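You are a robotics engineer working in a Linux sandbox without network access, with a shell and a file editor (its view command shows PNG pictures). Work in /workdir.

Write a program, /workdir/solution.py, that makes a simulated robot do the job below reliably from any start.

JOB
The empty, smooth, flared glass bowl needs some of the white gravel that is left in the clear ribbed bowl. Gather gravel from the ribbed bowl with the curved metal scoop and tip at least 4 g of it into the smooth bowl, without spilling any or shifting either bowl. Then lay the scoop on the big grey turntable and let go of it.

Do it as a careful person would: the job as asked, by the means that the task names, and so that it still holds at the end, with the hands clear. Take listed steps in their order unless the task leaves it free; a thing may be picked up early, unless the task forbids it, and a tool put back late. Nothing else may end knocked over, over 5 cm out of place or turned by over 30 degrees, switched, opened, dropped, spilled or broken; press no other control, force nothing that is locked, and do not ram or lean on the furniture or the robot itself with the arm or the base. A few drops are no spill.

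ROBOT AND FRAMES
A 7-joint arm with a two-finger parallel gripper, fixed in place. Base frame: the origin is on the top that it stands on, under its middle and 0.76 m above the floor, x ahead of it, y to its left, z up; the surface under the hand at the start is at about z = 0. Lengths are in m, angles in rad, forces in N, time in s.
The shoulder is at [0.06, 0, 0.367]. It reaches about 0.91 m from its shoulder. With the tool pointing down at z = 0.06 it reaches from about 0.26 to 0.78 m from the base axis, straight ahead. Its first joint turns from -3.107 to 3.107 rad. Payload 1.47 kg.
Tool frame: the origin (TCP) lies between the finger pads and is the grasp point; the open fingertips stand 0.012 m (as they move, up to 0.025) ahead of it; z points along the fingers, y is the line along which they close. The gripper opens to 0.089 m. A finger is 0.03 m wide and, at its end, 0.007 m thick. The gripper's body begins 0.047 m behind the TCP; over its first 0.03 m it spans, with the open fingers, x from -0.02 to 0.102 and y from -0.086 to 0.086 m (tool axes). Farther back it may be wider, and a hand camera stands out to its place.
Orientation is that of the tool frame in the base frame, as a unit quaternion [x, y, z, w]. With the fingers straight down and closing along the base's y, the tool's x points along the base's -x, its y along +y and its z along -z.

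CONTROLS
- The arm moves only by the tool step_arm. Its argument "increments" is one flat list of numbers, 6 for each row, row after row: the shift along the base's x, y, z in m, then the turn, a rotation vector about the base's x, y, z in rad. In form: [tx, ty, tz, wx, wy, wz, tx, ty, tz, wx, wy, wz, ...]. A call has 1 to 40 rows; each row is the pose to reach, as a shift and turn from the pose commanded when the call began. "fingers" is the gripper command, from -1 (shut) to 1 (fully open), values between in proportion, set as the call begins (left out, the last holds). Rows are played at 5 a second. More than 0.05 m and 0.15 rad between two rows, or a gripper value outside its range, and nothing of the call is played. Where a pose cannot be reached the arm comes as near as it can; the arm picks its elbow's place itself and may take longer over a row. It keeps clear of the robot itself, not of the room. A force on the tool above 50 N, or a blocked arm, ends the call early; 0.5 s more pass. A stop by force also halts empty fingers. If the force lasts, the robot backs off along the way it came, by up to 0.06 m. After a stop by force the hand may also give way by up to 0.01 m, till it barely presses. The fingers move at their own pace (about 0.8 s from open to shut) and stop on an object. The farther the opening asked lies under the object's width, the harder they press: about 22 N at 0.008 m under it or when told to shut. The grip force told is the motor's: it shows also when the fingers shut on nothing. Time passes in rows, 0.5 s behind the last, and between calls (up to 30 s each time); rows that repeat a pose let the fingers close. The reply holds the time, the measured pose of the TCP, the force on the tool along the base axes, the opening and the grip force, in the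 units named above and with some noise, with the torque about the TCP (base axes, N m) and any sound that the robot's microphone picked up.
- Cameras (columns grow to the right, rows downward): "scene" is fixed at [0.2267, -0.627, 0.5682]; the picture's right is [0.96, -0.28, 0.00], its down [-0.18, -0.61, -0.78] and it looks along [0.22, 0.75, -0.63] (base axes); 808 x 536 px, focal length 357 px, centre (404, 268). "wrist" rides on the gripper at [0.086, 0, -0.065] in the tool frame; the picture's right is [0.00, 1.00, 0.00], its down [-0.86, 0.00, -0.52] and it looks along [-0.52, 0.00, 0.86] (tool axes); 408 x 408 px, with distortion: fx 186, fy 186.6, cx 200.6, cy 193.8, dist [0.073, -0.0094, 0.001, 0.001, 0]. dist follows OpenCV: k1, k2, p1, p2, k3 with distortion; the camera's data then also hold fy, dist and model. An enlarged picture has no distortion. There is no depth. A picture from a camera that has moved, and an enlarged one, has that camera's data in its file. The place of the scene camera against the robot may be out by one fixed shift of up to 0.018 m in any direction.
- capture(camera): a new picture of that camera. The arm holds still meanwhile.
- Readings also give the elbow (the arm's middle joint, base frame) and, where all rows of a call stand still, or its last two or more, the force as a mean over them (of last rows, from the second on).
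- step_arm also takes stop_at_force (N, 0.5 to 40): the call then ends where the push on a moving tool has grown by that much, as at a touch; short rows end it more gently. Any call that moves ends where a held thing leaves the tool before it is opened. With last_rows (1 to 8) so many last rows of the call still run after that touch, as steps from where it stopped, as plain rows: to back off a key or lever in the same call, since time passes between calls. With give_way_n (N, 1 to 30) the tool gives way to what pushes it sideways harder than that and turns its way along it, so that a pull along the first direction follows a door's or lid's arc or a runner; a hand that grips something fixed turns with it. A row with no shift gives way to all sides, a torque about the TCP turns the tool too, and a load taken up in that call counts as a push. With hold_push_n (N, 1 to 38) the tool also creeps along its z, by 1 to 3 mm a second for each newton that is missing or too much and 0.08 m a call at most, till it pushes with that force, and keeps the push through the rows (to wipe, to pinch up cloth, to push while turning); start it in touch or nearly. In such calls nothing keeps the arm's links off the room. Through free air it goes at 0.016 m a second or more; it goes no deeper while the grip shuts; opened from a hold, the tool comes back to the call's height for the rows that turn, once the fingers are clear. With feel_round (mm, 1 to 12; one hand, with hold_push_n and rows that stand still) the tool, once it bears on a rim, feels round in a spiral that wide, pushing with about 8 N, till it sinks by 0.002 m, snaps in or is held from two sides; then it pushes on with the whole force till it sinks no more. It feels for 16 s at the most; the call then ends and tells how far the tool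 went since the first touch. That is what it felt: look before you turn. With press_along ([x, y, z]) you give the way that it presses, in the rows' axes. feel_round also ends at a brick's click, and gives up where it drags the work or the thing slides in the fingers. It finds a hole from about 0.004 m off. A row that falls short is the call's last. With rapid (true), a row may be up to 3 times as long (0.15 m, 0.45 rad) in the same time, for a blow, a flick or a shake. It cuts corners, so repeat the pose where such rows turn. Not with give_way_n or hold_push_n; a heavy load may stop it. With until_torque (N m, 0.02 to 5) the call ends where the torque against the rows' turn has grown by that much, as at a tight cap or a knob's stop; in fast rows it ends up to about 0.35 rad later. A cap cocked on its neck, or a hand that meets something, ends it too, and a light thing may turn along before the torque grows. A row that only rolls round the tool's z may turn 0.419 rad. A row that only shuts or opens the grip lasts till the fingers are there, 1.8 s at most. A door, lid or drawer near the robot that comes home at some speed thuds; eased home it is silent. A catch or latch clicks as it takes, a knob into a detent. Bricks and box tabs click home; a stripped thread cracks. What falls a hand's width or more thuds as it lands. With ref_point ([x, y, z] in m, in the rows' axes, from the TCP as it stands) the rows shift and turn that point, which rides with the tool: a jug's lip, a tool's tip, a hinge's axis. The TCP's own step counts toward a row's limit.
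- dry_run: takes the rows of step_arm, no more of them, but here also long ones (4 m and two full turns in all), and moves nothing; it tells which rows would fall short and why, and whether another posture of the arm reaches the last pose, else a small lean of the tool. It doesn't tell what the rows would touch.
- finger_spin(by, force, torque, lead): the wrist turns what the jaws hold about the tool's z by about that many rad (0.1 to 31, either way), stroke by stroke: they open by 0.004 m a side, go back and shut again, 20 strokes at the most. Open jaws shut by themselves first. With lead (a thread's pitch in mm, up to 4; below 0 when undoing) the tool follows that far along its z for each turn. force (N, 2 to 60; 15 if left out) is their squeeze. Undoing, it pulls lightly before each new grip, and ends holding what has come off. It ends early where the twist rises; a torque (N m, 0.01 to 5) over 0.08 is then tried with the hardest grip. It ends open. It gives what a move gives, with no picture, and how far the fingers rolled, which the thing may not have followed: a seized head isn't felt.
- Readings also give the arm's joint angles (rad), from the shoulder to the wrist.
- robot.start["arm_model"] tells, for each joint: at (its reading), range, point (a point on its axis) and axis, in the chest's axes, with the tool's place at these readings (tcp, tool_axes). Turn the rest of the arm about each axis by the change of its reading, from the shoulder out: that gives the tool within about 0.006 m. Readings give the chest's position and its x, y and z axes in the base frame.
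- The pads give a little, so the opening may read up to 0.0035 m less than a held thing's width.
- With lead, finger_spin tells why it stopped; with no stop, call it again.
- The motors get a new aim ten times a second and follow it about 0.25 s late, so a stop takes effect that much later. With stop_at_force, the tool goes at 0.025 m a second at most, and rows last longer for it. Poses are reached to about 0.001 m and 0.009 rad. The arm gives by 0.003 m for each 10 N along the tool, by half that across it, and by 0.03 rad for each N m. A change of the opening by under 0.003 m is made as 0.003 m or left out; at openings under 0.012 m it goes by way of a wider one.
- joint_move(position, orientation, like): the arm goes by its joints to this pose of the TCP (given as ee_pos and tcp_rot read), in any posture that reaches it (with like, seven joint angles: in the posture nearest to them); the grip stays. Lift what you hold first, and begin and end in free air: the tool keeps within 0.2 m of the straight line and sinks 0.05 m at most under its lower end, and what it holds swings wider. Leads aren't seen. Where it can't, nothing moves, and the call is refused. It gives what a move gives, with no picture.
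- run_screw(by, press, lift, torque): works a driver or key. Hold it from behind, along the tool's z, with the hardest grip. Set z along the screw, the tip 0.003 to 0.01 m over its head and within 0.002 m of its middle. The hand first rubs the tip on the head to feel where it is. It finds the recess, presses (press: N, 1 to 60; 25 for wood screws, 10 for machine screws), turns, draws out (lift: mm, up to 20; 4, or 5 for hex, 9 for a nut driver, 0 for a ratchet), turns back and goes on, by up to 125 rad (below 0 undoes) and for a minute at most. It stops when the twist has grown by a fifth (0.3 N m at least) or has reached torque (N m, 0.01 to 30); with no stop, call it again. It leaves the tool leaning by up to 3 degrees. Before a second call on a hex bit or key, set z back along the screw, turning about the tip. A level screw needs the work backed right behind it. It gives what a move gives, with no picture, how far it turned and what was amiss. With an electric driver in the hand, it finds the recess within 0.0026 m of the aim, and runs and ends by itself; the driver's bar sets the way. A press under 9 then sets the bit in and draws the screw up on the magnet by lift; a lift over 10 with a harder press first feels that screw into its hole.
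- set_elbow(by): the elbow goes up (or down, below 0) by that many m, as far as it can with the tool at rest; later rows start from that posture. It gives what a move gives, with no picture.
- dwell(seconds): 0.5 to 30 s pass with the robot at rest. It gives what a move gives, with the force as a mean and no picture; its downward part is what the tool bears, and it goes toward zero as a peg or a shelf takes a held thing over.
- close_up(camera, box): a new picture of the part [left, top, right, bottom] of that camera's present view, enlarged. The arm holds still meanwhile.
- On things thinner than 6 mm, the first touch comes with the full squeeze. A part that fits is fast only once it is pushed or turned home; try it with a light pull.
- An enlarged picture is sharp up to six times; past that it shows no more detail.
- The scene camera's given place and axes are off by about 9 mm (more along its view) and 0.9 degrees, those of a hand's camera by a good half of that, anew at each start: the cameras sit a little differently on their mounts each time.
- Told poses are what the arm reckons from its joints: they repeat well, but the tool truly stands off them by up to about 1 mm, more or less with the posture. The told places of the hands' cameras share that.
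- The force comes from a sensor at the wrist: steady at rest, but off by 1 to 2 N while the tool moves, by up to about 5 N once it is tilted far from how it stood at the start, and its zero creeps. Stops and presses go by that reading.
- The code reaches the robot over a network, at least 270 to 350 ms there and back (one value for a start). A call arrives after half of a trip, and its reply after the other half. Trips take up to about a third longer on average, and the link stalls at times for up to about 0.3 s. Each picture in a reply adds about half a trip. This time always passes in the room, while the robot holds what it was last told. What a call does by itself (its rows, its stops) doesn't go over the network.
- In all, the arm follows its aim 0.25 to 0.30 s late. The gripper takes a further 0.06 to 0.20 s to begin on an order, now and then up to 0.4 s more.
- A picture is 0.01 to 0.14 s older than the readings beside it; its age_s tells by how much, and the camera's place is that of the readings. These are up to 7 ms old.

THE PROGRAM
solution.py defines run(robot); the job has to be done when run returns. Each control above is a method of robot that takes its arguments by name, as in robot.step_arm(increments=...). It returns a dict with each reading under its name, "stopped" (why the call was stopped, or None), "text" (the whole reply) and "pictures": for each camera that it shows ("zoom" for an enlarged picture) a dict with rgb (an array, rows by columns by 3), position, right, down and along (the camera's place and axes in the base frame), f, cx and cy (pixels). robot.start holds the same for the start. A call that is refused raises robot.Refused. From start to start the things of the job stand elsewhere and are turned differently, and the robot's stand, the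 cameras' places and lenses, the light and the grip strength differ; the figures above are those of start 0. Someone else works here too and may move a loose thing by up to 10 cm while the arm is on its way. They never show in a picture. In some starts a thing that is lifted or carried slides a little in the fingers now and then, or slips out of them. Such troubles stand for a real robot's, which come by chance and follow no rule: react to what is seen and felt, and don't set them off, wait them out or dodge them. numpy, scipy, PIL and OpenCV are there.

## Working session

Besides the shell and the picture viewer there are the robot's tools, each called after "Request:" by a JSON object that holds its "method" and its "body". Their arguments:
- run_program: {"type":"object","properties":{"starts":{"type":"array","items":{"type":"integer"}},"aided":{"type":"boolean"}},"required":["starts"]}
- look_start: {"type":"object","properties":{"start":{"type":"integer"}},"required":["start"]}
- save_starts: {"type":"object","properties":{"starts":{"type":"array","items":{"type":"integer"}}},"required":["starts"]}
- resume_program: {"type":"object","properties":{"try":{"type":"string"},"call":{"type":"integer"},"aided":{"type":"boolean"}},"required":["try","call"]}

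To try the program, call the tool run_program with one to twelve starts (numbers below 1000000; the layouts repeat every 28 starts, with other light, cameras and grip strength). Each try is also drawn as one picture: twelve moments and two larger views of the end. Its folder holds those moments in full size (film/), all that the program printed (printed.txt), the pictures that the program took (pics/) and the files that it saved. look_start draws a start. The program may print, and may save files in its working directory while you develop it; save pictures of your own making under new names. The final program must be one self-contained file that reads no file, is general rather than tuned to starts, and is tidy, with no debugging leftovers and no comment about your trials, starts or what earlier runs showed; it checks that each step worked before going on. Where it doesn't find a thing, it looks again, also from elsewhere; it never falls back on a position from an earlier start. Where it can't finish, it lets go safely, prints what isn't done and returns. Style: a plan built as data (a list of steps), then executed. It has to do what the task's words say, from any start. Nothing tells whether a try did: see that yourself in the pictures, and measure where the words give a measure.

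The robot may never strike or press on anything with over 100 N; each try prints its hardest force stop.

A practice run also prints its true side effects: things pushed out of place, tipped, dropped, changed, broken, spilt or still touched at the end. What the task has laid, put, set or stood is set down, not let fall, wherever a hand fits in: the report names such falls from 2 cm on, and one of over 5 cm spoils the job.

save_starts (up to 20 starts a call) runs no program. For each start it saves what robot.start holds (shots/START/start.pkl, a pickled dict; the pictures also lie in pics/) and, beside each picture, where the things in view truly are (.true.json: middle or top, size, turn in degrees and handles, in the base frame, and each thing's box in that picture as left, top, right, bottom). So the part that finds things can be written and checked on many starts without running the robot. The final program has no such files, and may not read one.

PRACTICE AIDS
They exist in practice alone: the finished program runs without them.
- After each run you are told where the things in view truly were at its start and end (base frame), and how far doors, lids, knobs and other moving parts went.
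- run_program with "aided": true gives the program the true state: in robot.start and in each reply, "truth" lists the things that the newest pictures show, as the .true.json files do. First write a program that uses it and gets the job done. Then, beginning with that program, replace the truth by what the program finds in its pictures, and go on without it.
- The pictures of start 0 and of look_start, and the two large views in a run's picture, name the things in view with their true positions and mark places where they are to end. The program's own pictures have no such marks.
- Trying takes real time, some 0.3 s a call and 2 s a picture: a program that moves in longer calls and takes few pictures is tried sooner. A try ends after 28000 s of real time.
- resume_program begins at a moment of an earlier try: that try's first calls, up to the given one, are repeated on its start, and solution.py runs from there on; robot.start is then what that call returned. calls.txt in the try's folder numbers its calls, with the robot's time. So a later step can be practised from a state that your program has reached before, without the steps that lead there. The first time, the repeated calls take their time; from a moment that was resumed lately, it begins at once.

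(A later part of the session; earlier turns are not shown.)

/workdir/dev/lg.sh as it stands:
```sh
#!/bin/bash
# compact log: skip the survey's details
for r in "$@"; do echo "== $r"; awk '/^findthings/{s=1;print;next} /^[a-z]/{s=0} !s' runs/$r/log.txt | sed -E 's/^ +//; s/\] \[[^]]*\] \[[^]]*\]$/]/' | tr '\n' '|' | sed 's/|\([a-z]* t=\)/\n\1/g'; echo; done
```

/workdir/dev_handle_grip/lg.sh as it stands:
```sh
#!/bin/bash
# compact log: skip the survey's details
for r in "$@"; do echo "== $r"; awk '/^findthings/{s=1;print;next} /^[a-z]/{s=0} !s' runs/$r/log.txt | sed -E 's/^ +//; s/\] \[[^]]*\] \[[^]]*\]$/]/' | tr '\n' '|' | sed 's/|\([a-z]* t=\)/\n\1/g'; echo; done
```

Request:
{"method": "run_program", "body": {"starts": [67,68,73,77,80,56,57,58], "aided": true}}

```text
start 67: the program ran to its end; ended at 155 s after 80 calls; force stops 0; side effects: none; picture: runs/030_start67/film.png
truly, at the start (base frame, m): metal scoop middle [0.318, -0.006, 0.021], turned 134.0 degrees; ribbed bowl middle [0.852, -0.288, 0.044], turned 180.0 degrees; flared bowl middle [0.619, -0.272, 0.047], turned -108.0 degrees; turntable top [0.308, -0.278, 0.027], turned 180.0 degrees; turntable plate middle [0.308, -0.278, 0.022], turned to 0.0 degrees (shut 0.0, open 360.0); wire stand middle [0.471, -0.495, 0.015], turned to -0.0 degrees (shut 0.0, open 60.0); sheet of paper middle [0.51, -0.489, 0.003], its own corners [[0.631, -0.452, 0.016], [0.528, -0.361, 0.001], [0.385, -0.523, 0.001], [0.488, -0.613, 0.018]], 100% lying open; loaded glue stick middle [0.434, -0.532, 0.092], slid to 0.03 (shut 0.0, open 0.1); glue gun middle [0.453, -0.513, 0.031], turned -135.0 degrees; glue gun trigger middle [0.451, -0.515, 0.038], turned to -0.0 degrees (shut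 0.0, open 18.0)
truly, at the end (base frame, m): metal scoop middle [0.307, -0.277, 0.047], turned 28.0 degrees; ribbed bowl middle [0.852, -0.288, 0.044], turned 180.0 degrees; flared bowl middle [0.619, -0.272, 0.047], turned -108.0 degrees; turntable top [0.308, -0.278, 0.027], turned 180.0 degrees; turntable plate middle [0.308, -0.278, 0.022], turned to -0.1 degrees (shut 0.0, open 360.0); loaded glue stick middle [0.434, -0.532, 0.092], slid to 0.03 (shut 0.0, open 0.1); glue gun middle [0.453, -0.513, 0.031], turned -135.0 degrees; glue gun trigger middle [0.451, -0.515, 0.038], turned to -0.0 degrees (shut 0.0, open 18.0); wire stand middle [0.471, -0.495, 0.015], turned to -0.0 degrees (shut 0.0, open 60.0); round wooden plaque middle [0.1, -0.2, 0.006], turned -160.0 degrees; sheet of paper middle [0.51, -0.489, 0.003], its own corners [[0.631, -0.452, 0.016], [0.528, -0.361, 0.001], [0.385, -0.523, 0.001], [0.488, -0.613, 0.018]], 100% lying open; outlet switch middle [0.039, -0.322, 0.039], turned to 14.0 degrees (shut -14.0, open 14.0); glue gun plug middle [0.04, -0.4, 0.041], turned 180.0 degrees
truly, parts that move: turntable plate turns from 0 (shut) to 360 (open) degrees: 0 at the start, -0.1 to 0 on the way, -0.1 at the end; wire stand turns from 0 (shut) to 60 (open) degrees: -0 at the start, -0 to -0 on the way, -0 at the end; loaded glue stick slides from 0 (shut) to 100 (open) mm: 30 at the start, 30 to 30 on the way, 30 at the end; glue gun trigger turns from 0 (shut) to 18 (open) degrees: -0 at the start, -0 to -0 on the way, -0 at the end; outlet switch turns from -14 (shut) to 14 (open) degrees: 14 at the start, 14 to 14 on the way, 14 at the end
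Could not find the things: the arm found no way there.
Done: about 27 g of gravel show in the smooth bowl, and the scoop lies on the turntable.

start 68: the program ran to its end; ended at 162 s after 79 calls; force stops 0; side effects: none; picture: runs/030_start68/film.png
truly, at the start (base frame, m): metal scoop middle [0.369, 0.043, 0.021], turned 161.0 degrees; ribbed bowl middle [0.796, -0.269, 0.044], turned -178.0 degrees; flared bowl middle [0.54, -0.261, 0.047], turned 170.0 degrees; turntable top [0.308, -0.278, 0.027], turned -180.0 degrees; turntable plate middle [0.308, -0.278, 0.022], turned to 0.0 degrees (shut 0.0, open 360.0); glue gun middle [0.453, -0.513, 0.031], turned -135.0 degrees; wire stand middle [0.471, -0.494, 0.015], turned to -0.0 degrees (shut 0.0, open 60.0); glue gun trigger middle [0.451, -0.515, 0.038], turned to -0.0 degrees (shut 0.0, open 18.0); sheet of paper middle [0.51, -0.489, 0.003], its own corners [[0.632, -0.452, 0.016], [0.528, -0.361, 0.001], [0.385, -0.523, 0.001], [0.488, -0.613, 0.018]], 100% lying open
truly, at the end (base frame, m): metal scoop middle [0.305, -0.277, 0.047], turned 71.0 degrees; ribbed bowl middle [0.796, -0.269, 0.044], turned -178.0 degrees; flared bowl middle [0.54, -0.261, 0.047], turned 170.0 degrees; turntable top [0.308, -0.278, 0.027], turned -179.0 degrees; turntable plate middle [0.308, -0.278, 0.022], turned to 1.1 degrees (shut 0.0, open 360.0); loaded glue stick middle [0.434, -0.532, 0.092], slid to 0.03 (shut 0.0, open 0.1); round wooden plaque middle [0.1, -0.2, 0.006], turned -160.0 degrees; glue gun middle [0.453, -0.513, 0.031], turned -135.0 degrees; glue gun trigger middle [0.451, -0.515, 0.038], turned to -0.0 degrees (shut 0.0, open 18.0); outlet switch middle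 [0.04, -0.322, 0.039], turned to 14.0 degrees (shut -14.0, open 14.0); wire stand middle [0.471, -0.494, 0.015], turned to -0.0 degrees (shut 0.0, open 60.0); glue gun plug middle [0.04, -0.4, 0.041], turned 180.0 degrees; sheet of paper middle [0.51, -0.489, 0.003], its own corners [[0.632, -0.452, 0.016], [0.528, -0.361, 0.001], [0.385, -0.523, 0.001], [0.488, -0.613, 0.018]], 100% lying open
truly, parts that move: turntable plate turns from 0 (shut) to 360 (open) degrees: 0 at the start, 0 to 1.4 on the way, 1.1 at the end; wire stand turns from 0 (shut) to 60 (open) degrees: -0 at the start, -0 to -0 on the way, -0 at the end; glue gun trigger turns from 0 (shut) to 18 (open) degrees: -0 at the start, -0 to -0 on the way, -0 at the end; outlet switch turns from -14 (shut) to 14 (open) degrees: 14 at the start, 14 to 14 on the way, 14 at the end; loaded glue stick slides from 0 (shut) to 100 (open) mm: 30 at the start, 30 to 30 on the way, 30 at the end
Could not turn the scoop to the hand: the scoop has moved.
Done: about 26 g of gravel show in the smooth bowl, and the scoop lies on the turntable.

start 73: the program ran to its end; ended at 98 s after 46 calls; force stops 0; side effects: none; picture: runs/030_start73/film.png
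truly, at the start (base frame, m): metal scoop middle [0.281, 0.345, 0.021], turned 67.0 degrees; ribbed bowl middle [0.815, 0.417, 0.044], turned 143.0 degrees; flared bowl middle [0.633, 0.22, 0.047], turned -6.0 degrees; turntable top [0.414, 0.021, 0.027], turned -135.0 degrees
truly, at the end (base frame, m): metal scoop middle [0.414, 0.026, 0.047], turned 58.0 degrees; ribbed bowl middle [0.815, 0.417, 0.044], turned 143.0 degrees; flared bowl middle [0.633, 0.22, 0.047], turned -6.0 degrees; turntable top [0.414, 0.021, 0.027], turned -136.0 degrees; turntable plate middle [0.414, 0.021, 0.022], turned to -1.3 degrees (shut 0.0, open 360.0); loaded glue stick middle [0.683, -0.069, 0.092], slid to 0.03 (shut 0.0, open 0.1); round wooden plaque middle [0.212, -0.071, 0.006], turned -115.0 degrees; glue gun middle [0.683, -0.042, 0.031], turned -90.0 degrees; glue gun trigger middle [0.683, -0.045, 0.038], turned to -0.0 degrees (shut 0.0, open 18.0); outlet switch middle [0.256, -0.2, 0.039], turned to 14.0 degrees (shut -14.0, open 14.0); wire stand middle [0.683, -0.016, 0.015], turned to -0.0 degrees (shut 0.0, open 60.0); glue gun plug middle [0.311, -0.254, 0.041], turned -135.0 degrees; glue gun cord middle [0.549, -0.233, 0.011]; sheet of paper middle [0.706, 0.015, 0.003], its own corners [[0.766, 0.127, 0.016], [0.629, 0.118, 0.001], [0.642, -0.097, 0.001], [0.779, -0.089, 0.018]], 100% lying open; sanding block middle [0.113, -0.163, 0.015], turned -60.0 degrees
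truly, parts that move: loaded glue stick slides from 0 (shut) to 100 (open) mm: 30 at the start, 30 to 30 on the way, 30 at the end; desk fan vanes turns from 0 (shut) to 180 (open) degrees: 0 at the start, 0 to 0 on the way, 0 at the end; turntable plate turns from 0 (shut) to 360 (open) degrees: 0 at the start, -1.3 to 0 on the way, -1.3 at the end; wire stand turns from 0 (shut) to 60 (open) degrees: -0 at the start, -0 to -0 on the way, -0 at the end; glue gun trigger turns from 0 (shut) to 18 (open) degrees: -0 at the start, -0 to -0 on the way, -0 at the end; outlet switch turns from -14 (shut) to 14 (open) degrees: 14 at the start, 14 to 14 on the way, 14 at the end
Could not take the scoop: the scoop has moved.
Could not gather gravel from the ribbed bowl: there is no clear way.
Could not gather gravel from the ribbed bowl: there is no clear way.
Could not gather gravel from the ribbed bowl: there is no clear way.
Could not gather gravel from the ribbed bowl: there is no clear way.
Could not gather gravel from the ribbed bowl: there is no clear way.
Could not gather gravel from the ribbed bowl: there is no clear way.
Could not gather gravel from the ribbed bowl: there is no clear way.
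Could not gather gravel from the ribbed bowl: there is no clear way.
Could not gather gravel from the ribbed bowl: there is no clear way.
Could not gather gravel from the ribbed bowl: there is no clear way.
Could not gather gravel from the ribbed bowl: there is no clear way.
Could not gather gravel from the ribbed bowl: there is no clear way.
Could not gather gravel from the ribbed bowl: there is no clear way.
Not done: only about 0 g of gravel were seen in the smooth bowl.

start 77: the program ran to its end; ended at 139 s after 65 calls; force stops 0; side effects: none; picture: runs/030_start77/film.png
truly, at the start (base frame, m): metal scoop middle [0.293, 0.248, 0.021], turned -173.0 degrees; ribbed bowl middle [0.781, 0.422, 0.044], turned -136.0 degrees; flared bowl middle [0.579, 0.229, 0.047], turned -126.0 degrees; turntable top [0.414, 0.021, 0.027], turned -135.0 degrees; turntable plate middle [0.414, 0.021, 0.022], turned to 0.0 degrees (shut 0.0, open 360.0); loaded glue stick middle [0.683, -0.069, 0.092], slid to 0.03 (shut 0.0, open 0.1); glue gun middle [0.683, -0.042, 0.031], turned -90.0 degrees; glue gun trigger middle [0.683, -0.045, 0.038], turned to -0.0 degrees (shut 0.0, open 18.0); glue gun plug middle [0.311, -0.254, 0.041], turned -135.0 degrees; glue gun cord middle [0.549, -0.233, 0.011]; outlet switch middle [0.256, -0.2, 0.039], turned to 14.0 degrees (shut -14.0, open 14.0); wire stand middle [0.683, -0.016, 0.015], turned to -0.0 degrees (shut 0.0, open 60.0); round wooden plaque middle [0.212, -0.071, 0.006], turned -115.0 degrees; sheet of paper middle [0.706, 0.015, 0.003], its own corners [[0.766, 0.127, 0.016], [0.629, 0.118, 0.001], [0.642, -0.097, 0.001], [0.779, -0.089, 0.018]], 100% lying open; desk fan vanes middle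 [0.325, -0.473, 0.265], turned to 0.0 degrees (shut 0.0, open 180.0)
truly, at the end (base frame, m): metal scoop middle [0.415, 0.022, 0.047], turned 133.0 degrees; ribbed bowl middle [0.781, 0.422, 0.044], turned -136.0 degrees; flared bowl middle [0.579, 0.229, 0.047], turned -126.0 degrees; turntable top [0.414, 0.021, 0.027], turned -136.0 degrees; turntable plate middle [0.414, 0.021, 0.022], turned to -1.0 degrees (shut 0.0, open 360.0); loaded glue stick middle [0.683, -0.069, 0.092], slid to 0.03 (shut 0.0, open 0.1); glue gun middle [0.683, -0.042, 0.031], turned -90.0 degrees; round wooden plaque middle [0.212, -0.071, 0.006], turned -115.0 degrees; glue gun trigger middle [0.683, -0.045, 0.038], turned to -0.0 degrees (shut 0.0, open 18.0); wire stand middle [0.683, -0.016, 0.015], turned to -0.0 degrees (shut 0.0, open 60.0); outlet switch middle [0.256, -0.2, 0.039], turned to 14.0 degrees (shut -14.0, open 14.0); sheet of paper middle [0.706, 0.015, 0.003], its own corners [[0.766, 0.127, 0.016], [0.629, 0.118, 0.001], [0.642, -0.097, 0.001], [0.779, -0.089, 0.018]], 100% lying open; glue gun plug middle [0.311, -0.254, 0.041], turned -135.0 degrees
truly, parts that move: turntable plate turns from 0 (shut) to 360 (open) degrees: 0 at the start, -1 to 0 on the way, -1 at the end; loaded glue stick slides from 0 (shut) to 100 (open) mm: 30 at the start, 30 to 30 on the way, 30 at the end; glue gun trigger turns from 0 (shut) to 18 (open) degrees: -0 at the start, -0 to -0 on the way, -0 at the end; outlet switch turns from -14 (shut) to 14 (open) degrees: 14 at the start, 14 to 14 on the way, 14 at the end; wire stand turns from 0 (shut) to 60 (open) degrees: -0 at the start, -0 to -0 on the way, -0 at the end; desk fan vanes turns from 0 (shut) to 180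 (open) degrees: 0 at the start, 0 to 0 on the way, 0 at the end
Done: about 20 g of gravel show in the smooth bowl, and the scoop lies on the turntable.

start 80: the program ran to its end; ended at 121 s after 59 calls; force stops 0; side effects: none; picture: runs/030_start80/film.png
truly, at the start (base frame, m): metal scoop middle [0.265, 0.281, 0.021], turned 21.0 degrees; ribbed bowl middle [0.806, 0.399, 0.044], turned -135.0 degrees; flared bowl middle [0.631, 0.235, 0.047], turned -62.0 degrees; turntable top [0.414, 0.021, 0.027], turned -135.0 degrees; turntable plate middle [0.414, 0.021, 0.022], turned to 0.0 degrees (shut 0.0, open 360.0); loaded glue stick middle [0.683, -0.069, 0.092], slid to 0.03 (shut 0.0, open 0.1); glue gun plug middle [0.311, -0.254, 0.041], turned -135.0 degrees; outlet switch middle [0.256, -0.2, 0.039], turned to 14.0 degrees (shut -14.0, open 14.0); glue gun middle [0.683, -0.042, 0.031], turned -90.0 degrees; round wooden plaque middle [0.212, -0.071, 0.006], turned -115.0 degrees; glue gun trigger middle [0.683, -0.045, 0.038], turned to -0.0 degrees (shut 0.0, open 18.0); glue gun cord middle [0.549, -0.233, 0.011]; wire stand middle [0.683, -0.016, 0.015], turned to -0.0 degrees (shut 0.0, open 60.0); sheet of paper middle [0.706, 0.015, 0.003], its own corners [[0.766, 0.127, 0.016], [0.629, 0.118, 0.001], [0.642, -0.097, 0.001], [0.779, -0.089, 0.018]], 100% lying open
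truly, at the end (base frame, m): metal scoop middle [0.416, 0.023, 0.047], turned 119.0 degrees; ribbed bowl middle [0.806, 0.399, 0.044], turned -135.0 degrees; flared bowl middle [0.631, 0.235, 0.047], turned -62.0 degrees; turntable top [0.414, 0.021, 0.027], turned -135.0 degrees; turntable plate middle [0.414, 0.021, 0.022], turned to 0.2 degrees (shut 0.0, open 360.0); outlet switch middle [0.256, -0.2, 0.039], turned to 14.0 degrees (shut -14.0, open 14.0); round wooden plaque middle [0.212, -0.071, 0.006], turned -115.0 degrees; glue gun plug middle [0.311, -0.254, 0.041], turned -135.0 degrees; loaded glue stick middle [0.683, -0.069, 0.092], slid to 0.03 (shut 0.0, open 0.1); glue gun middle [0.683, -0.042, 0.031], turned -90.0 degrees; glue gun trigger middle [0.683, -0.045, 0.038], turned to -0.0 degrees (shut 0.0, open 18.0); glue gun cord middle [0.549, -0.233, 0.011]; wire stand middle [0.683, -0.016, 0.015], turned to -0.0 degrees (shut 0.0, open 60.0); sanding block middle [0.113, -0.163, 0.015], turned -60.0 degrees
truly, parts that move: turntable plate turns from 0 (shut) to 360 (open) degrees: 0 at the start, 0 to 0.2 on the way, 0.2 at the end; loaded glue stick slides from 0 (shut) to 100 (open) mm: 30 at the start, 30 to 30 on the way, 30 at the end; outlet switch turns from -14 (shut) to 14 (open) degrees: 14 at the start, 14 to 14 on the way, 14 at the end; glue gun trigger turns from 0 (shut) to 18 (open) degrees: -0 at the start, -0 to -0 on the way, -0 at the end; wire stand turns from 0 (shut) to 60 (open) degrees: -0 at the start, -0 to -0 on the way, -0 at the end; gold can trigger turns from 0 (shut) to 17 (open) degrees: -0 at the start, -0 to -0 on the way, -0 at the end
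Done: about 27 g of gravel show in the smooth bowl, and the scoop lies on the turntable.

start 56: the program ran to its end; ended at 1508 s after 685 calls; force stops 0; side effects: none; picture: runs/030_start56/film.png
truly, at the start (base frame, m): metal scoop middle [0.796, -0.006, 0.021], turned -162.0 degrees; ribbed bowl middle [0.325, 0.26, 0.044], turned 5.0 degrees; flared bowl middle [0.597, 0.283, 0.047], turned 32.0 degrees; turntable top [0.842, 0.278, 0.027], turned 0.0 degrees
truly, at the end (base frame, m): metal scoop middle [0.77, 0.077, 0.015], turned -165.0 degrees; ribbed bowl middle [0.325, 0.26, 0.044], turned 5.0 degrees; flared bowl middle [0.597, 0.283, 0.047], turned 32.0 degrees; turntable top [0.842, 0.278, 0.027], turned 0.0 degrees
truly, parts that move: gold can trigger turns from 0 (shut) to 17 (open) degrees: -0 at the start, -0 to -0 on the way, -0 at the end; black can trigger turns from 0 (shut) to 17 (open) degrees: -0 at the start, -0 to -0 on the way, -0 at the end; paint remover bottle trigger turns from 0 (shut) to 20 (open) degrees: -0 at the start, -0 to -0 on the way, -0 at the end; turntable plate turns from 0 (shut) to 360 (open) degrees: 0 at the start, 0 to 0 on the way, 0 at the end; loaded glue stick slides from 0 (shut) to 100 (open) mm: 30 at the start, 30 to 30 on the way, 30 at the end; wire stand turns from 0 (shut) to 60 (open) degrees: -0 at the start, -0 to -0 on the way, -0 at the end
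Could not find the things: not seen: turntable.
Could not take the scoop: the scoop has left the fingers.
   SOUND ['heard: thud']
Could not gather gravel from the ribbed bowl: the scoop has left the fingers.
Could not find the things: not seen: scoop.
Could not find the things: not seen: scoop.
Could not find the things: not seen: scoop.
Could not find the things: not seen: scoop.
Could not find the things: not seen: scoop.
Could not find the things: not seen: scoop.
Could not take the scoop: the scoop has moved.
Could not find the things: not seen: scoop.
Could not find the things: not seen: scoop.
Could not find the things: not seen: scoop.
Could not take the scoop: there is no clear way.
Not done: only about 0 g of gravel were seen in the smooth bowl.
Not done: the scoop has not been seen to lie on the turntable.

start 57: the program ran to its end; ended at 1297 s after 561 calls; force stops 0; side effects: none; picture: runs/030_start57/film.png
truly, at the start (base frame, m): metal scoop middle [0.492, -0.02, 0.021], turned 8.0 degrees; ribbed bowl middle [0.083, 0.37, 0.044], turned 101.0 degrees; flared bowl middle [0.399, 0.251, 0.047], turned -65.0 degrees; turntable top [0.742, 0.278, 0.027], turned 0.0 degrees
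truly, at the end (base frame, m): metal scoop middle [0.356, 0.255, 0.085], turned 176.0 degrees; ribbed bowl middle [0.084, 0.369, 0.044], turned 102.0 degrees; flared bowl middle [0.402, 0.252, 0.047], turned -65.0 degrees; turntable top [0.742, 0.278, 0.027], turned 0.0 degrees; black can trigger middle [0.139, 0.64, 0.201], turned to -0.0 degrees (shut 0.0, open 17.0); gold can trigger middle [0.266, 0.69, 0.201], turned to -0.0 degrees (shut 0.0, open 17.0); black spray paint can middle [0.17, 0.64, 0.114], turned 0.0 degrees; gold spray paint can middle [0.29, 0.71, 0.114], turned 40.0 degrees; small clay pot middle [0.06, 0.705, 0.04], turned 0.0 degrees
truly, parts that move: gold can trigger turns from 0 (shut) to 17 (open) degrees: -0 at the start, -0 to -0 on the way, -0 at the end; loaded glue stick slides from 0 (shut) to 100 (open) mm: 30 at the start, 30 to 30 on the way, 30 at the end; wire stand turns from 0 (shut) to 60 (open) degrees: -0 at the start, -0 to -0 on the way, -0 at the end; turntable plate turns from 0 (shut) to 360 (open) degrees: 0 at the start, 0 to 0 on the way, 0 at the end; glue gun trigger turns from 0 (shut) to 18 (open) degrees: -0 at the start, -0 to -0 on the way, -0 at the end; black can trigger turns from 0 (shut) to 17 (open) degrees: -0 at the start, -0 to -0 on the way, -0 at the end
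Could not tip the gravel into the smooth bowl: the scoop has left the fingers.
Could not take the scoop: there is no clear way.
Could not take the scoop: there is no clear way.
Could not find the things: not seen: scoop.
Could not find the things: not seen: scoop.
Could not find the things: not seen: scoop.
Could not take the scoop: there is no clear way.
Could not find the things: not seen: scoop.
Could not take the scoop: there is no clear way.
Could not find the things: not seen: scoop.
Could not find the things: not seen: scoop.
Could not find the things: not seen: scoop.
Could not find the things: not seen: scoop.
Could not find the things: not seen: scoop.
Not done: only about 0 g of gravel were seen in the smooth bowl.
Not done: the scoop has not been seen to lie on the turntable.

start 58: the program ran to its end; ended at 125 s after 57 calls; force stops 0; side effects: none; picture: runs/030_start58/film.png
truly, at the start (base frame, m): metal scoop middle [0.599, -0.046, 0.021], turned -145.0 degrees; ribbed bowl middle [0.206, 0.344, 0.044], turned -73.0 degrees; flared bowl middle [0.488, 0.197, 0.047], turned -130.0 degrees; turntable top [0.742, 0.228, 0.027], turned 0.0 degrees; sheet of paper middle [0.54, 0.439, 0.003], its own corners [[0.418, 0.402, 0.016], [0.522, 0.311, 0.001], [0.665, 0.473, 0.001], [0.562, 0.563, 0.018]], 100% lying open; wire stand middle [0.579, 0.444, 0.015], turned to -0.0 degrees (shut 0.0, open 60.0); glue gun middle [0.597, 0.463, 0.031], turned 45.0 degrees; loaded glue stick middle [0.616, 0.482, 0.092], slid to 0.03 (shut 0.0, open 0.1)
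truly, at the end (base frame, m): metal scoop middle [0.74, 0.229, 0.047], turned -137.0 degrees; ribbed bowl middle [0.206, 0.344, 0.044], turned -73.0 degrees; flared bowl middle [0.488, 0.197, 0.047], turned -130.0 degrees; turntable top [0.742, 0.228, 0.027], turned 0.0 degrees; turntable plate middle [0.742, 0.228, 0.022], turned to -0.0 degrees (shut 0.0, open 360.0); loaded glue stick middle [0.616, 0.482, 0.092], slid to 0.03 (shut 0.0, open 0.1); glue gun middle [0.597, 0.463, 0.031], turned 45.0 degrees; glue gun trigger middle [0.599, 0.465, 0.038], turned to -0.0 degrees (shut 0.0, open 18.0); wire stand middle [0.579, 0.444, 0.015], turned to -0.0 degrees (shut 0.0, open 60.0); round wooden plaque middle [0.95, 0.15, 0.006], turned 20.0 degrees; sheet of paper middle [0.54, 0.439, 0.003], its own corners [[0.418, 0.402, 0.016], [0.522, 0.311, 0.001], [0.665, 0.473, 0.001], [0.562, 0.563, 0.018]], 100% lying open; outlet switch middle [1.01, 0.272, 0.039], turned to 14.0 degrees (shut -14.0, open 14.0); glue gun plug middle [1.01, 0.35, 0.041], turned 0.0 degrees
truly, parts that move: wire stand turns from 0 (shut) to 60 (open) degrees: -0 at the start, -0 to -0 on the way, -0 at the end; loaded glue stick slides from 0 (shut) to 100 (open) mm: 30 at the start, 30 to 30 on the way, 30 at the end; gold can trigger turns from 0 (shut) to 17 (open) degrees: -0 at the start, -0 to -0 on the way, -0 at the end; turntable plate turns from 0 (shut) to 360 (open) degrees: 0 at the start, -0.1 to 0 on the way, -0 at the end; glue gun trigger turns from 0 (shut) to 18 (open) degrees: -0 at the start, -0 to -0 on the way, -0 at the end; outlet switch turns from -14 (shut) to 14 (open) degrees: 14 at the start, 14 to 14 on the way, 14 at the end
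Done: about 16 g of gravel show in the smooth bowl, and the scoop lies on the turntable.
```

```bash
cd /workdir; dev/lg.sh 030_start73 | cut -c1-900 | head -12; dev/lg.sh 030_start56 | cut -c1-900 | head -14;  dev/lg.sh 030_start57 | cut -c1-1200 | head -9
```

```text
== 030_start73
findthings t=0.0
presentscoop t=23.9
takescoop t=23.9|route ease 1.01 [[246.0, 0.0, 0.0]]|#9 scoop r0.13 [2/0 a0.81 v1.00]|Could not take the scoop: the scoop has moved.
findthings t=42.6
presentscoop t=46.9
takescoop t=46.9|route ease 0.90 [[247.0, 0.0, 0.0]]|#12 scoop r0.13 [2/0 a0.77 v0.94]|#13 scoop r0.13 [1/0 a0.79 v0.87]|close [] 0.0731|#14 slide [ -0.1  -2.   -1.6   0.5 -10. ] a0.88 gap 0.0731
gather t=69.0|route ease 0.00 [[-15.0, 48.0, -45.0], [-75.0, -4.0, 0.0], [-81.0, 45.0, 0.0]]|#15 slide [-0.2 -2.  -1.7  0.7 -9. ] a0.84 gap 0.0731|#15 ribbed r0.13 [2 a0.91 v0.59 gnan]|Could not gather gravel from the ribbed bowl: there is no clear way.
gather t=75.1|Could not gather gravel from the ribbed bowl: there is no clear way.
gather t=75.1|Could not gather gravel from the ribbed bowl: there is no clear way.
gather t=75.1|Could not gather gravel from the ribbed bowl: there is no clear way.
gather t=75.1|Could not gather gravel from the ribbed bowl: there is no clear way.
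== 030_start56
findthings t=0.0
findthings t=50.3
presentscoop t=52.0
takescoop t=52.0|route ease 1.18 [[17.0, 0.0, 0.0]]|#17 scoop r0.13 [3/-1 a0.79 v0.89]|#18 scoop r0.13 [2/-1 a0.79 v0.84]|close [] 0.0733|#19 slide [ -0.1  -1.3  -2.5   0.8 -10.9] a0.85 gap 0.0733|stop: row 5: the held thing left the tool; th [-0.4, 0.2, -0.2] z 0.0961 scoopz 0.021 t 79.5|Could not take the scoop: the scoop has left the fingers.
findthings t=85.0
presentscoop t=87.2
takescoop t=87.2|route ease 1.05 [[16.0, 0.0, 0.0]]|#22 scoop r0.13 [4/0 a0.86 v0.89]|#23 scoop r0.13 [4/0 a0.87 v0.83]|close [] 0.0723|#24 slide [-1.4  2.6 -3.   2.7  4.5] a0.86 gap 0.0723|SOUND ['heard: thud']
gather t=110.9|stop: ing left the tool; the commanded pose i [-0.7, -0.2, -0.2] z 0.1859 scoopz 0.015 t 112.6|Could not gather gravel from the ribbed bowl: the scoop has left the fingers.
findthings t=117.9
findthings t=228.8
findthings t=384.2
findthings t=535.0
findthings t=684.4
== 030_start57
findthings t=0.0
presentscoop t=22.9
takescoop t=22.9|route ease 0.95 [[186.0, 0.0, 0.0]]|#9 scoop r0.13 [3/1 a0.90 v0.89]|#10 scoop r0.13 [0/0 a0.88 v0.81]|close [] 0.0727|#11 slide [ -0.2  -1.7  -1.4  -0.6 -11.6] a0.93 gap 0.0727
gather t=45.2|route ease 1.13 [[165.0, 66.0, 0.0], [165.0, -4.0, 0.0], [165.0, 45.0, 0.0]]|#12 slide [ -0.2  -2.1  -2.1  -1.  -14.6] a0.83 gap 0.0716|#12 ribbed r0.13 [3 a0.91 v0.57 gnan]|route ease 1.00 [[164.0, 66.0, 0.0], [164.0, -4.0, 0.0], [164.0, 45.0, 0.0]]|#13 slide [ -0.2  -2.3  -1.6  -1.1 -15.1] a0.86 gap 0.0716|#13 ribbed r0.13 [3 a0.94 v0.36 g0.173]|#14 slide [ -0.7  -3.3  -4.5  -2.5 -30.6] a0.83 gap 0.0665|count_load -> 6
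tip t=82.4|route ease 1.00 [[141.0, -4.0, 0.0], [147.0, 45.0, 0.0]]|#15 slide [  0.3  -3.1  -4.1  -2.3 -37. ] a0.83 gap 0.064|#15 smooth r0.13 [3 a0.77 v0.51]|route ease 1.00 [[147.0, 45.0, 0.0]]|#16 slide [  0.6  -3.1  -3.3  -2.5 -37.4] a0.88 gap 0.064|#16 smooth r0.13 [3 a0.72 v0.42]|stop: row 27: the held thing left the tool; t [-0.4, -0.9, 2.5] z 0.1827 scoopz 0.105 t 102.6|Could not tip the gravel into the smooth bowl: the scoop has left the fingers.
findthings t=107.3
presentscoop t=187.6
takescoop t=187.6|Could not take the scoop: there is no clear way.
```

View /workdir/runs/030_start56/film.png

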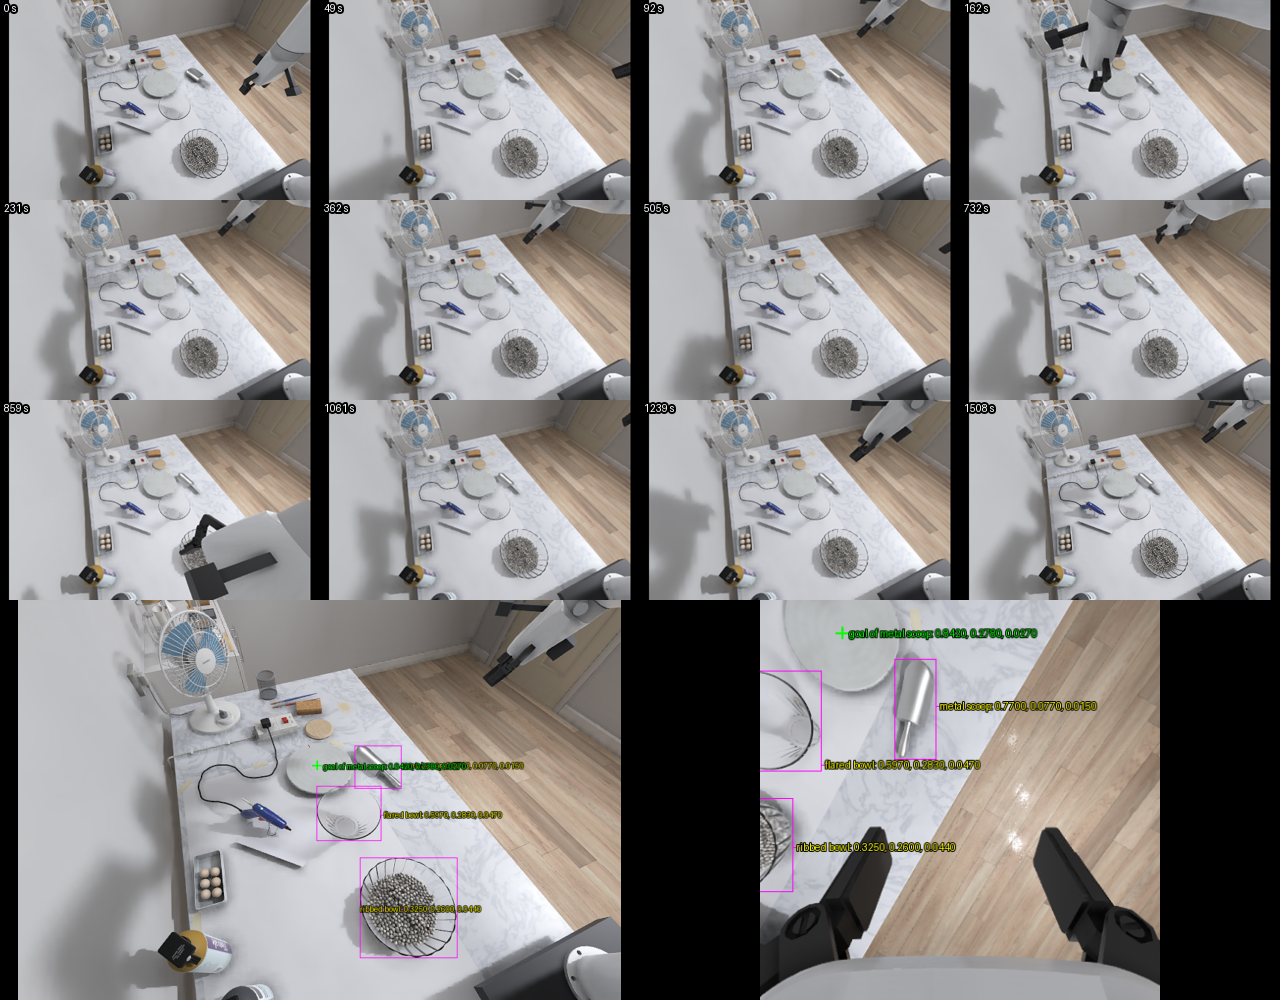

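```bash
cd /workdir; cat dev/x_slide.py; for r in runs/01[6-9]* runs/02[0-8]*; do if grep -qE 'left the|slid|thud' $r/printed.txt 2>/dev/null; then echo "== $r"; cut -c1-170 $r/printed.txt | head -14; fi; done | head -150
```

```text
# ---- experiment
np.set_printoptions(precision=1,suppress=True,linewidth=200)
def _truth(r,name): return next((t for t in r['truth'] if t['name']==name),None)
def setup(robot):
    job=Job(robot); N={RIBBED:'ribbed bowl',FLARED:'flared bowl',TURNTABLE:'turntable',SCOOP:'metal scoop'}
    for th,n in N.items():
        t=_truth(robot.start,n)
        if th is SCOOP:
            az=wrap(rad(t['yaw'])+np.pi); job.places[th]=np.r_[np.array(t['handles'][0][:2])+0.0655*heading(az),az]
        else: job.places[th]=np.array(t.get('centre',t.get('top'))[:2])
    job.sought=set(); return job
def report(job,tag=''):
    r=job.arm.robot.capture(camera='wrist'); t=_truth(r,'metal scoop'); T=job.arm.tool; I=np.linalg.inv(T)
    if t is None: print(tag,'unseen'); return
    h=carry_points(I,np.array([t['handles'][0][:3]]))[0]; c=carry_points(I,np.array([t['centre']]))[0]
    key=(job.arm.reading['finger_gap'],round(t['tilt']/2.5))
    if key==getattr(job,'key',None): return
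    job.key=key
    print(tag,'t',job.arm.reading['time_s'],'gap',job.arm.reading['finger_gap'],'F',job.arm.reading['finger_force'],'h',h*1e3,'c',c*1e3,'ang %.1f'%np.degrees(np.arctan2(c[0]-h[0],c[2]-h[2])),'tilt',t['tilt'],job.arm.reading['stopped'])
def take(job,hold):
    job.begin(job.routes(hold.grip,[down_and_up(0,0.12)],[job.scoop_key(HOVER)],tries=100))
    job.see(SCOOP,job.eyes.view()); job.arm.try_keys([job.scoop_key(0.04),job.scoop_key(0)],hold.grip,STEADY,fingers=finger_command(hold.opening)); job.arm.close(hold); job.arm.holding=None; report(job,'closed')
def wander(job,n=14,pace=(0.006,0.04)):
    arm=job.arm; T=arm.tool.copy(); T[2,3]+=0.1
    arm.try_rows(pose_steps(arm.tool,T,*BRISK)); report(job,'lifted')
    for i in range(n):
        U=T.copy(); U[:3,3]+=[0,0.1*(i%2==0),0.05*(i%2==0)]
        arm.try_rows(pose_steps(arm.tool,U,*pace)); report(job,str(i))
        if arm.reading['finger_gap']<0.005: break
def put(job):
    arm=job.arm; T=arm.tool.copy(); T[2,3]=0.02
    arm.try_rows(pose_steps(arm.tool,T,*SLOW),stop_at_force=3); arm.open_to(OPEN); arm.rise_to(0.2)
    t=_truth(arm.robot.capture(camera='wrist'),'metal scoop'); print('lies',t)
    az=wrap(rad(t['yaw'])+np.pi); job.places[SCOOP]=np.r_[np.array(t['handles'][0][:2])+0.0655*heading(az),az]
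def sq(job,lean):
    arm=job.arm; G=grip_at(-0.003,0.026,rad(lean))
    for k in range(3):
        arm.holding=WORKING_HOLD; job.eyes.study_blade(); arm.holding=None
        roll=job.eyes.slide[4]; print('roll',np.degrees(roll),arm.reading['finger_gap'])
        if k==1: break
        c=np.array([0,0,0.034]); Rr=turn(0,np.sign(roll)*rad(10.5))
        H=pose(Rr,c-Rr@c+[0,0,0.005])@G
        arm.open_to(OPEN); arm.try_keys([job.scoop_key(0)],H,SLOW); arm.open_to(0)
def run(robot):
    job=setup(robot)
    for x,lean in ((-0.008,58),(-0.012,58),(-0.016,58)):
        h=Hold(grip_at(x,0.026,rad(lean))); job.key=None; print(x,lean)
        take(job,h)
        if x==-0.012:
            from PIL import Image
            cam=robot.start['pictures']['scene']; d=job.arm.tool[:3,3]-job.arm.tool[:3,2]*.05-cam['position']; u=np.array([d@cam['right'],d@cam['down']])/(d@cam['along'])*cam['f']+[cam['cx'],cam['cy']]
            robot.close_up(camera='scene',box=[int(u[0]-100),int(u[1]-70),int(u[0]+100),int(u[1]+70)])
        job.arm.open_to(OPEN); job.arm.rise_to(.15)
== runs/018_start49
Could not take the scoop: the scoop has left the fingers.
Could not take the scoop: the scoop has left the fingers.
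   SOUND ['heard: thud']
Could not lay the scoop on the turntable: the scoop has left the fingers.
Could not take the scoop: there is no clear way.
Could not find the things: not seen: scoop.
Could not take the scoop: there is no clear way.
Could not find the things: not seen: scoop.
Could not take the scoop: there is no clear way.
Could not find the things: not seen: scoop.
Could not find the things: not seen: scoop.
Could not take the scoop: there is no clear way.
Could not find the things: not seen: scoop.
Not done: the scoop has not been seen to lie on the turntable.
== runs/018_start52
Could not tip the gravel into the smooth bowl: the scoop has left the fingers.
Could not tip the gravel into the smooth bowl: the scoop has left the fingers.
Could not find the things: not seen: scoop.
Could not find the things: not seen: scoop.
Could not find the things: not seen: scoop.
Could not find the things: not seen: scoop.
Could not find the things: not seen: scoop.
Could not find the things: not seen: scoop.
Could not find the things: not seen: scoop.
Could not find the things: not seen: scoop.
Could not find the things: not seen: scoop.
Could not find the things: not seen: scoop.
Not done: only about 0 g of gravel were seen in the smooth bowl.
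Not done: the scoop has not been seen to lie on the turntable.
== runs/021_start52
neck35
closed t 8.8 gap 0.0195 F 21.7 h [-14.8  -0.3  -5.3] c [36.3 -2.1 35. ] ang 51.7 tilt 0 None
lifted t 10.9 gap 0.0 F 11.5 h [-85.8 -12.   67.3] c [-34.3 -12.3 108. ] ang 51.6 tilt 4 stopped in row 4: the held thing left the tool; the commanded pose is now the mea
0 t 13.8 gap 0.0 F 11.2 h [ -82.9 -103.6  129.5] c [ -31.9 -103.1  170.2] ang 51.4 tilt 0 None
lies {'name': 'metal scoop', 'centre': [0.282, 0.278, 0.021], 'size': [0.219, 0.075, 0.041], 'yaw': 20.0, 'tilt': 0, 'foot_top_z': [0.0, 0.041], 'handles': [[0.343, 0.301
bulge35
closed t 34.0 gap 0.0221 F 22.2 h [11.2 -0.9 13.1] c [62.4 -1.5 54.2] ang 51.2 tilt 1 None
lifted t 36.1 gap 0.0 F 15.7 h [-56.2   5.2  89.1] c [ -4.6   2.4 129.2] ang 52.1 tilt 24 stopped in row 4: the held thing left the tool; the commanded pose is now the me
0 t 39.0 gap 0.0 F 15.7 h [-55.2 -89.  150.5] c [ -3.9 -92.7 191.8] ang 51.2 tilt 21 None
lies {'name': 'metal scoop', 'centre': [0.292, 0.281, 0.021], 'size': [0.219, 0.075, 0.041], 'yaw': 21.0, 'tilt': 21, 'foot_top_z': [-0.012, 0.054], 'handles': [[0.352, 0
deep60
closed t 57.9 gap 0.0208 F 21.6 h [-8.5 -0.4 -9.2] c [23.2 -2.2 47.9] ang 29.1 tilt 25 None
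lifted t 60.0 gap 0.0 F 17.3 h [-94.7  -8.   35.2] c [-65.6  -9.8  93.8] ang 26.3 tilt 1 stopped in row 4: the held thing left the tool; the commanded pose is now the mea
0 t 62.8 gap 0.0 F 16.8 h [-120.4 -101.9   93.9] c [ -91.3 -103.9  152.6] ang 26.3 tilt 0 None
== runs/023_start49
closed t 11.5 gap 0.0728 F 27.4 h [-55.4   1.3 -30.2] c [-0.5  0.5  6. ] ang 56.7 tilt 0 None
lifted t 13.8 gap 0.0009 F 2.4 h [-104.    12.7   56.5] c [-49.   12.   92.5] ang 56.8 tilt 21 stopped in row 4: the held thing left the tool; the commanded pose is now t
0 t 19.1 gap 0.0 F 20.0 h [-140.   112.3   95. ] c [-85.  111.4 131. ] ang 56.8 tilt 21 None
== runs/023_start52
closed t 9.8 gap 0.072 F 21.8 h [-44.9   0.7 -53. ] c [-3.4  1.3 -2.1] ang 39.1 tilt 11 None
2 t 27.2 gap 0.0707 F 19.2 h [-45.4   1.6 -51.8] c [-2.8  1.8 -2.6] ang 40.9 tilt 14 None
5 t 42.5 gap 0.0696 F 17.7 h [-44.9   0.7 -53.1] c [-2.   2.2 -3.4] ang 40.8 tilt 16 None
14 t 88.7 gap 0.0688 F 19.6 h [-44.    1.3 -53.2] c [-1.4  1.6 -4. ] ang 40.9 tilt 18 None
25 t 145.5 gap 0.0664 F 19.5 h [-44.1   0.8 -52.9] c [ 0.4  3.3 -4.7] ang 42.7 tilt 23 None
28 t 160.8 gap 0.0653 F 20.7 h [-43.7   1.1 -53.3] c [ 1.7  3.6 -5.8] ang 43.7 tilt 26 None
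32 t 181.4 gap 0.0637 F 17.7 h [-43.5   0.9 -52.6] c [ 3.1  3.8 -7.4] ang 45.8 tilt 30 None
34 t 191.6 gap 0.0621 F 19.4 h [-44.6   1.2 -50.6] c [ 3.6  3.3 -5.9] ang 47.2 tilt 35 None
35 t 196.7 gap 0.06 F 21.1 h [-45.1  -0.1 -48.7] c [ 3.1  2.9 -4.4] ang 47.4 tilt 38 None
36 t 201.8 gap 0.0589 F 17.5 h [-45.1   0.2 -47.9] c [ 3.6  3.2 -3.9] ang 47.9 tilt 41 None
37 t 205.7 gap 0.0019 F 2.6 h [-674.8  225.2  576. ] c [-703.6  185.   534. ] ang -145.6 tilt 12 stopped in row 13: the held thing left the tool; the commanded pose is no
== runs/026_start52
Could not take the scoop: the scoop has left the fingers.
Could not take the scoop: the scoop has left the fingers.
   !! ribbed bowl moved 4 mm at t=115.3
Could not tip the gravel into the smooth bowl: there is no clear way.
   SOUND ['heard: thud']
Could not lay the scoop on the turntable: the scoop has left the fingers.
Could not take the scoop: there is no clear way.
Could not take the scoop: there is no clear way.
Could not take the scoop: there is no clear way.
Could not take the scoop: there is no clear way.
Could not take the scoop: there is no clear way.
Could not take the scoop: there is no clear way.
Could not take the scoop: there is no clear way.
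Could not take the scoop: there is no clear way.
== runs/027_start52
closed t 9.2 gap 0.0728 F 21.7 h [-44.5   0.7 -46.4] c [-2.7 -0.   4.3] ang 39.5 tilt 0 None
roll -8.836788187645363 0.0728
roll -2.3435601620421593 0.0744
square t 15.7 gap 0.0744 F 22.2 h [-48.8  -1.2 -42.9] c [-6.8 -2.5  7.5] ang 39.8 tilt 0 None
lifted t 18.9 gap 0.0744 F 21.9 h [-131.2   -1.7   23. ] c [-72.2   6.2  52.5] ang 63.4 tilt 61 None
0 t 20.1 gap 0.0 F 16.6 h [-121.8   -5.1   29.9] c [-79.8  -6.2  80.4] ang 39.7 tilt 21 stopped in row 1: the held thing left the tool; the commanded pose is now the meas
lies {'name': 'metal scoop', 'centre': [0.262, 0.314, 0.021], 'size': [0.219, 0.075, 0.041], 'yaw': 30.0, 'tilt': 21, 'foot_top_z': [-0.011, 0.054], 'handles': [[0.318, 0
closed t 37.1 gap 0.0733 F 22.0 h [-45.3  -1.2 -46.7] c [-3.3 -4.6  4.3] ang 39.5 tilt 20 None
roll 6.699655005246433 0.0733
roll -0.8669588786469984 0.0744
square t 43.9 gap 0.0744 F 22.0 h [-49.3   1.5 -43.5] c [-8.1 -1.6  7.1] ang 39.2 tilt 21 None
lifted t 47.0 gap 0.0413 F 2.6 h [-116.    25.    25.8] c [-75.   18.9  77.3] ang 38.5 tilt 22 stopped in row 4: the held thing left the tool; the commanded pose is now t
0 t 50.1 gap 0.0 F 16.9 h [-129.7  -52.7  107.3] c [-88.6 -58.7 158.8] ang 38.6 tilt 21 None
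lies {'name': 'metal scoop', 'centre': [0.256, 0.312, 0.021], 'size': [0.219, 0.075, 0.041], 'yaw': 33.0, 'tilt': 21, 'foot_top_z': [-0.011, 0.054], 'handles': [[0.31, 0.
```

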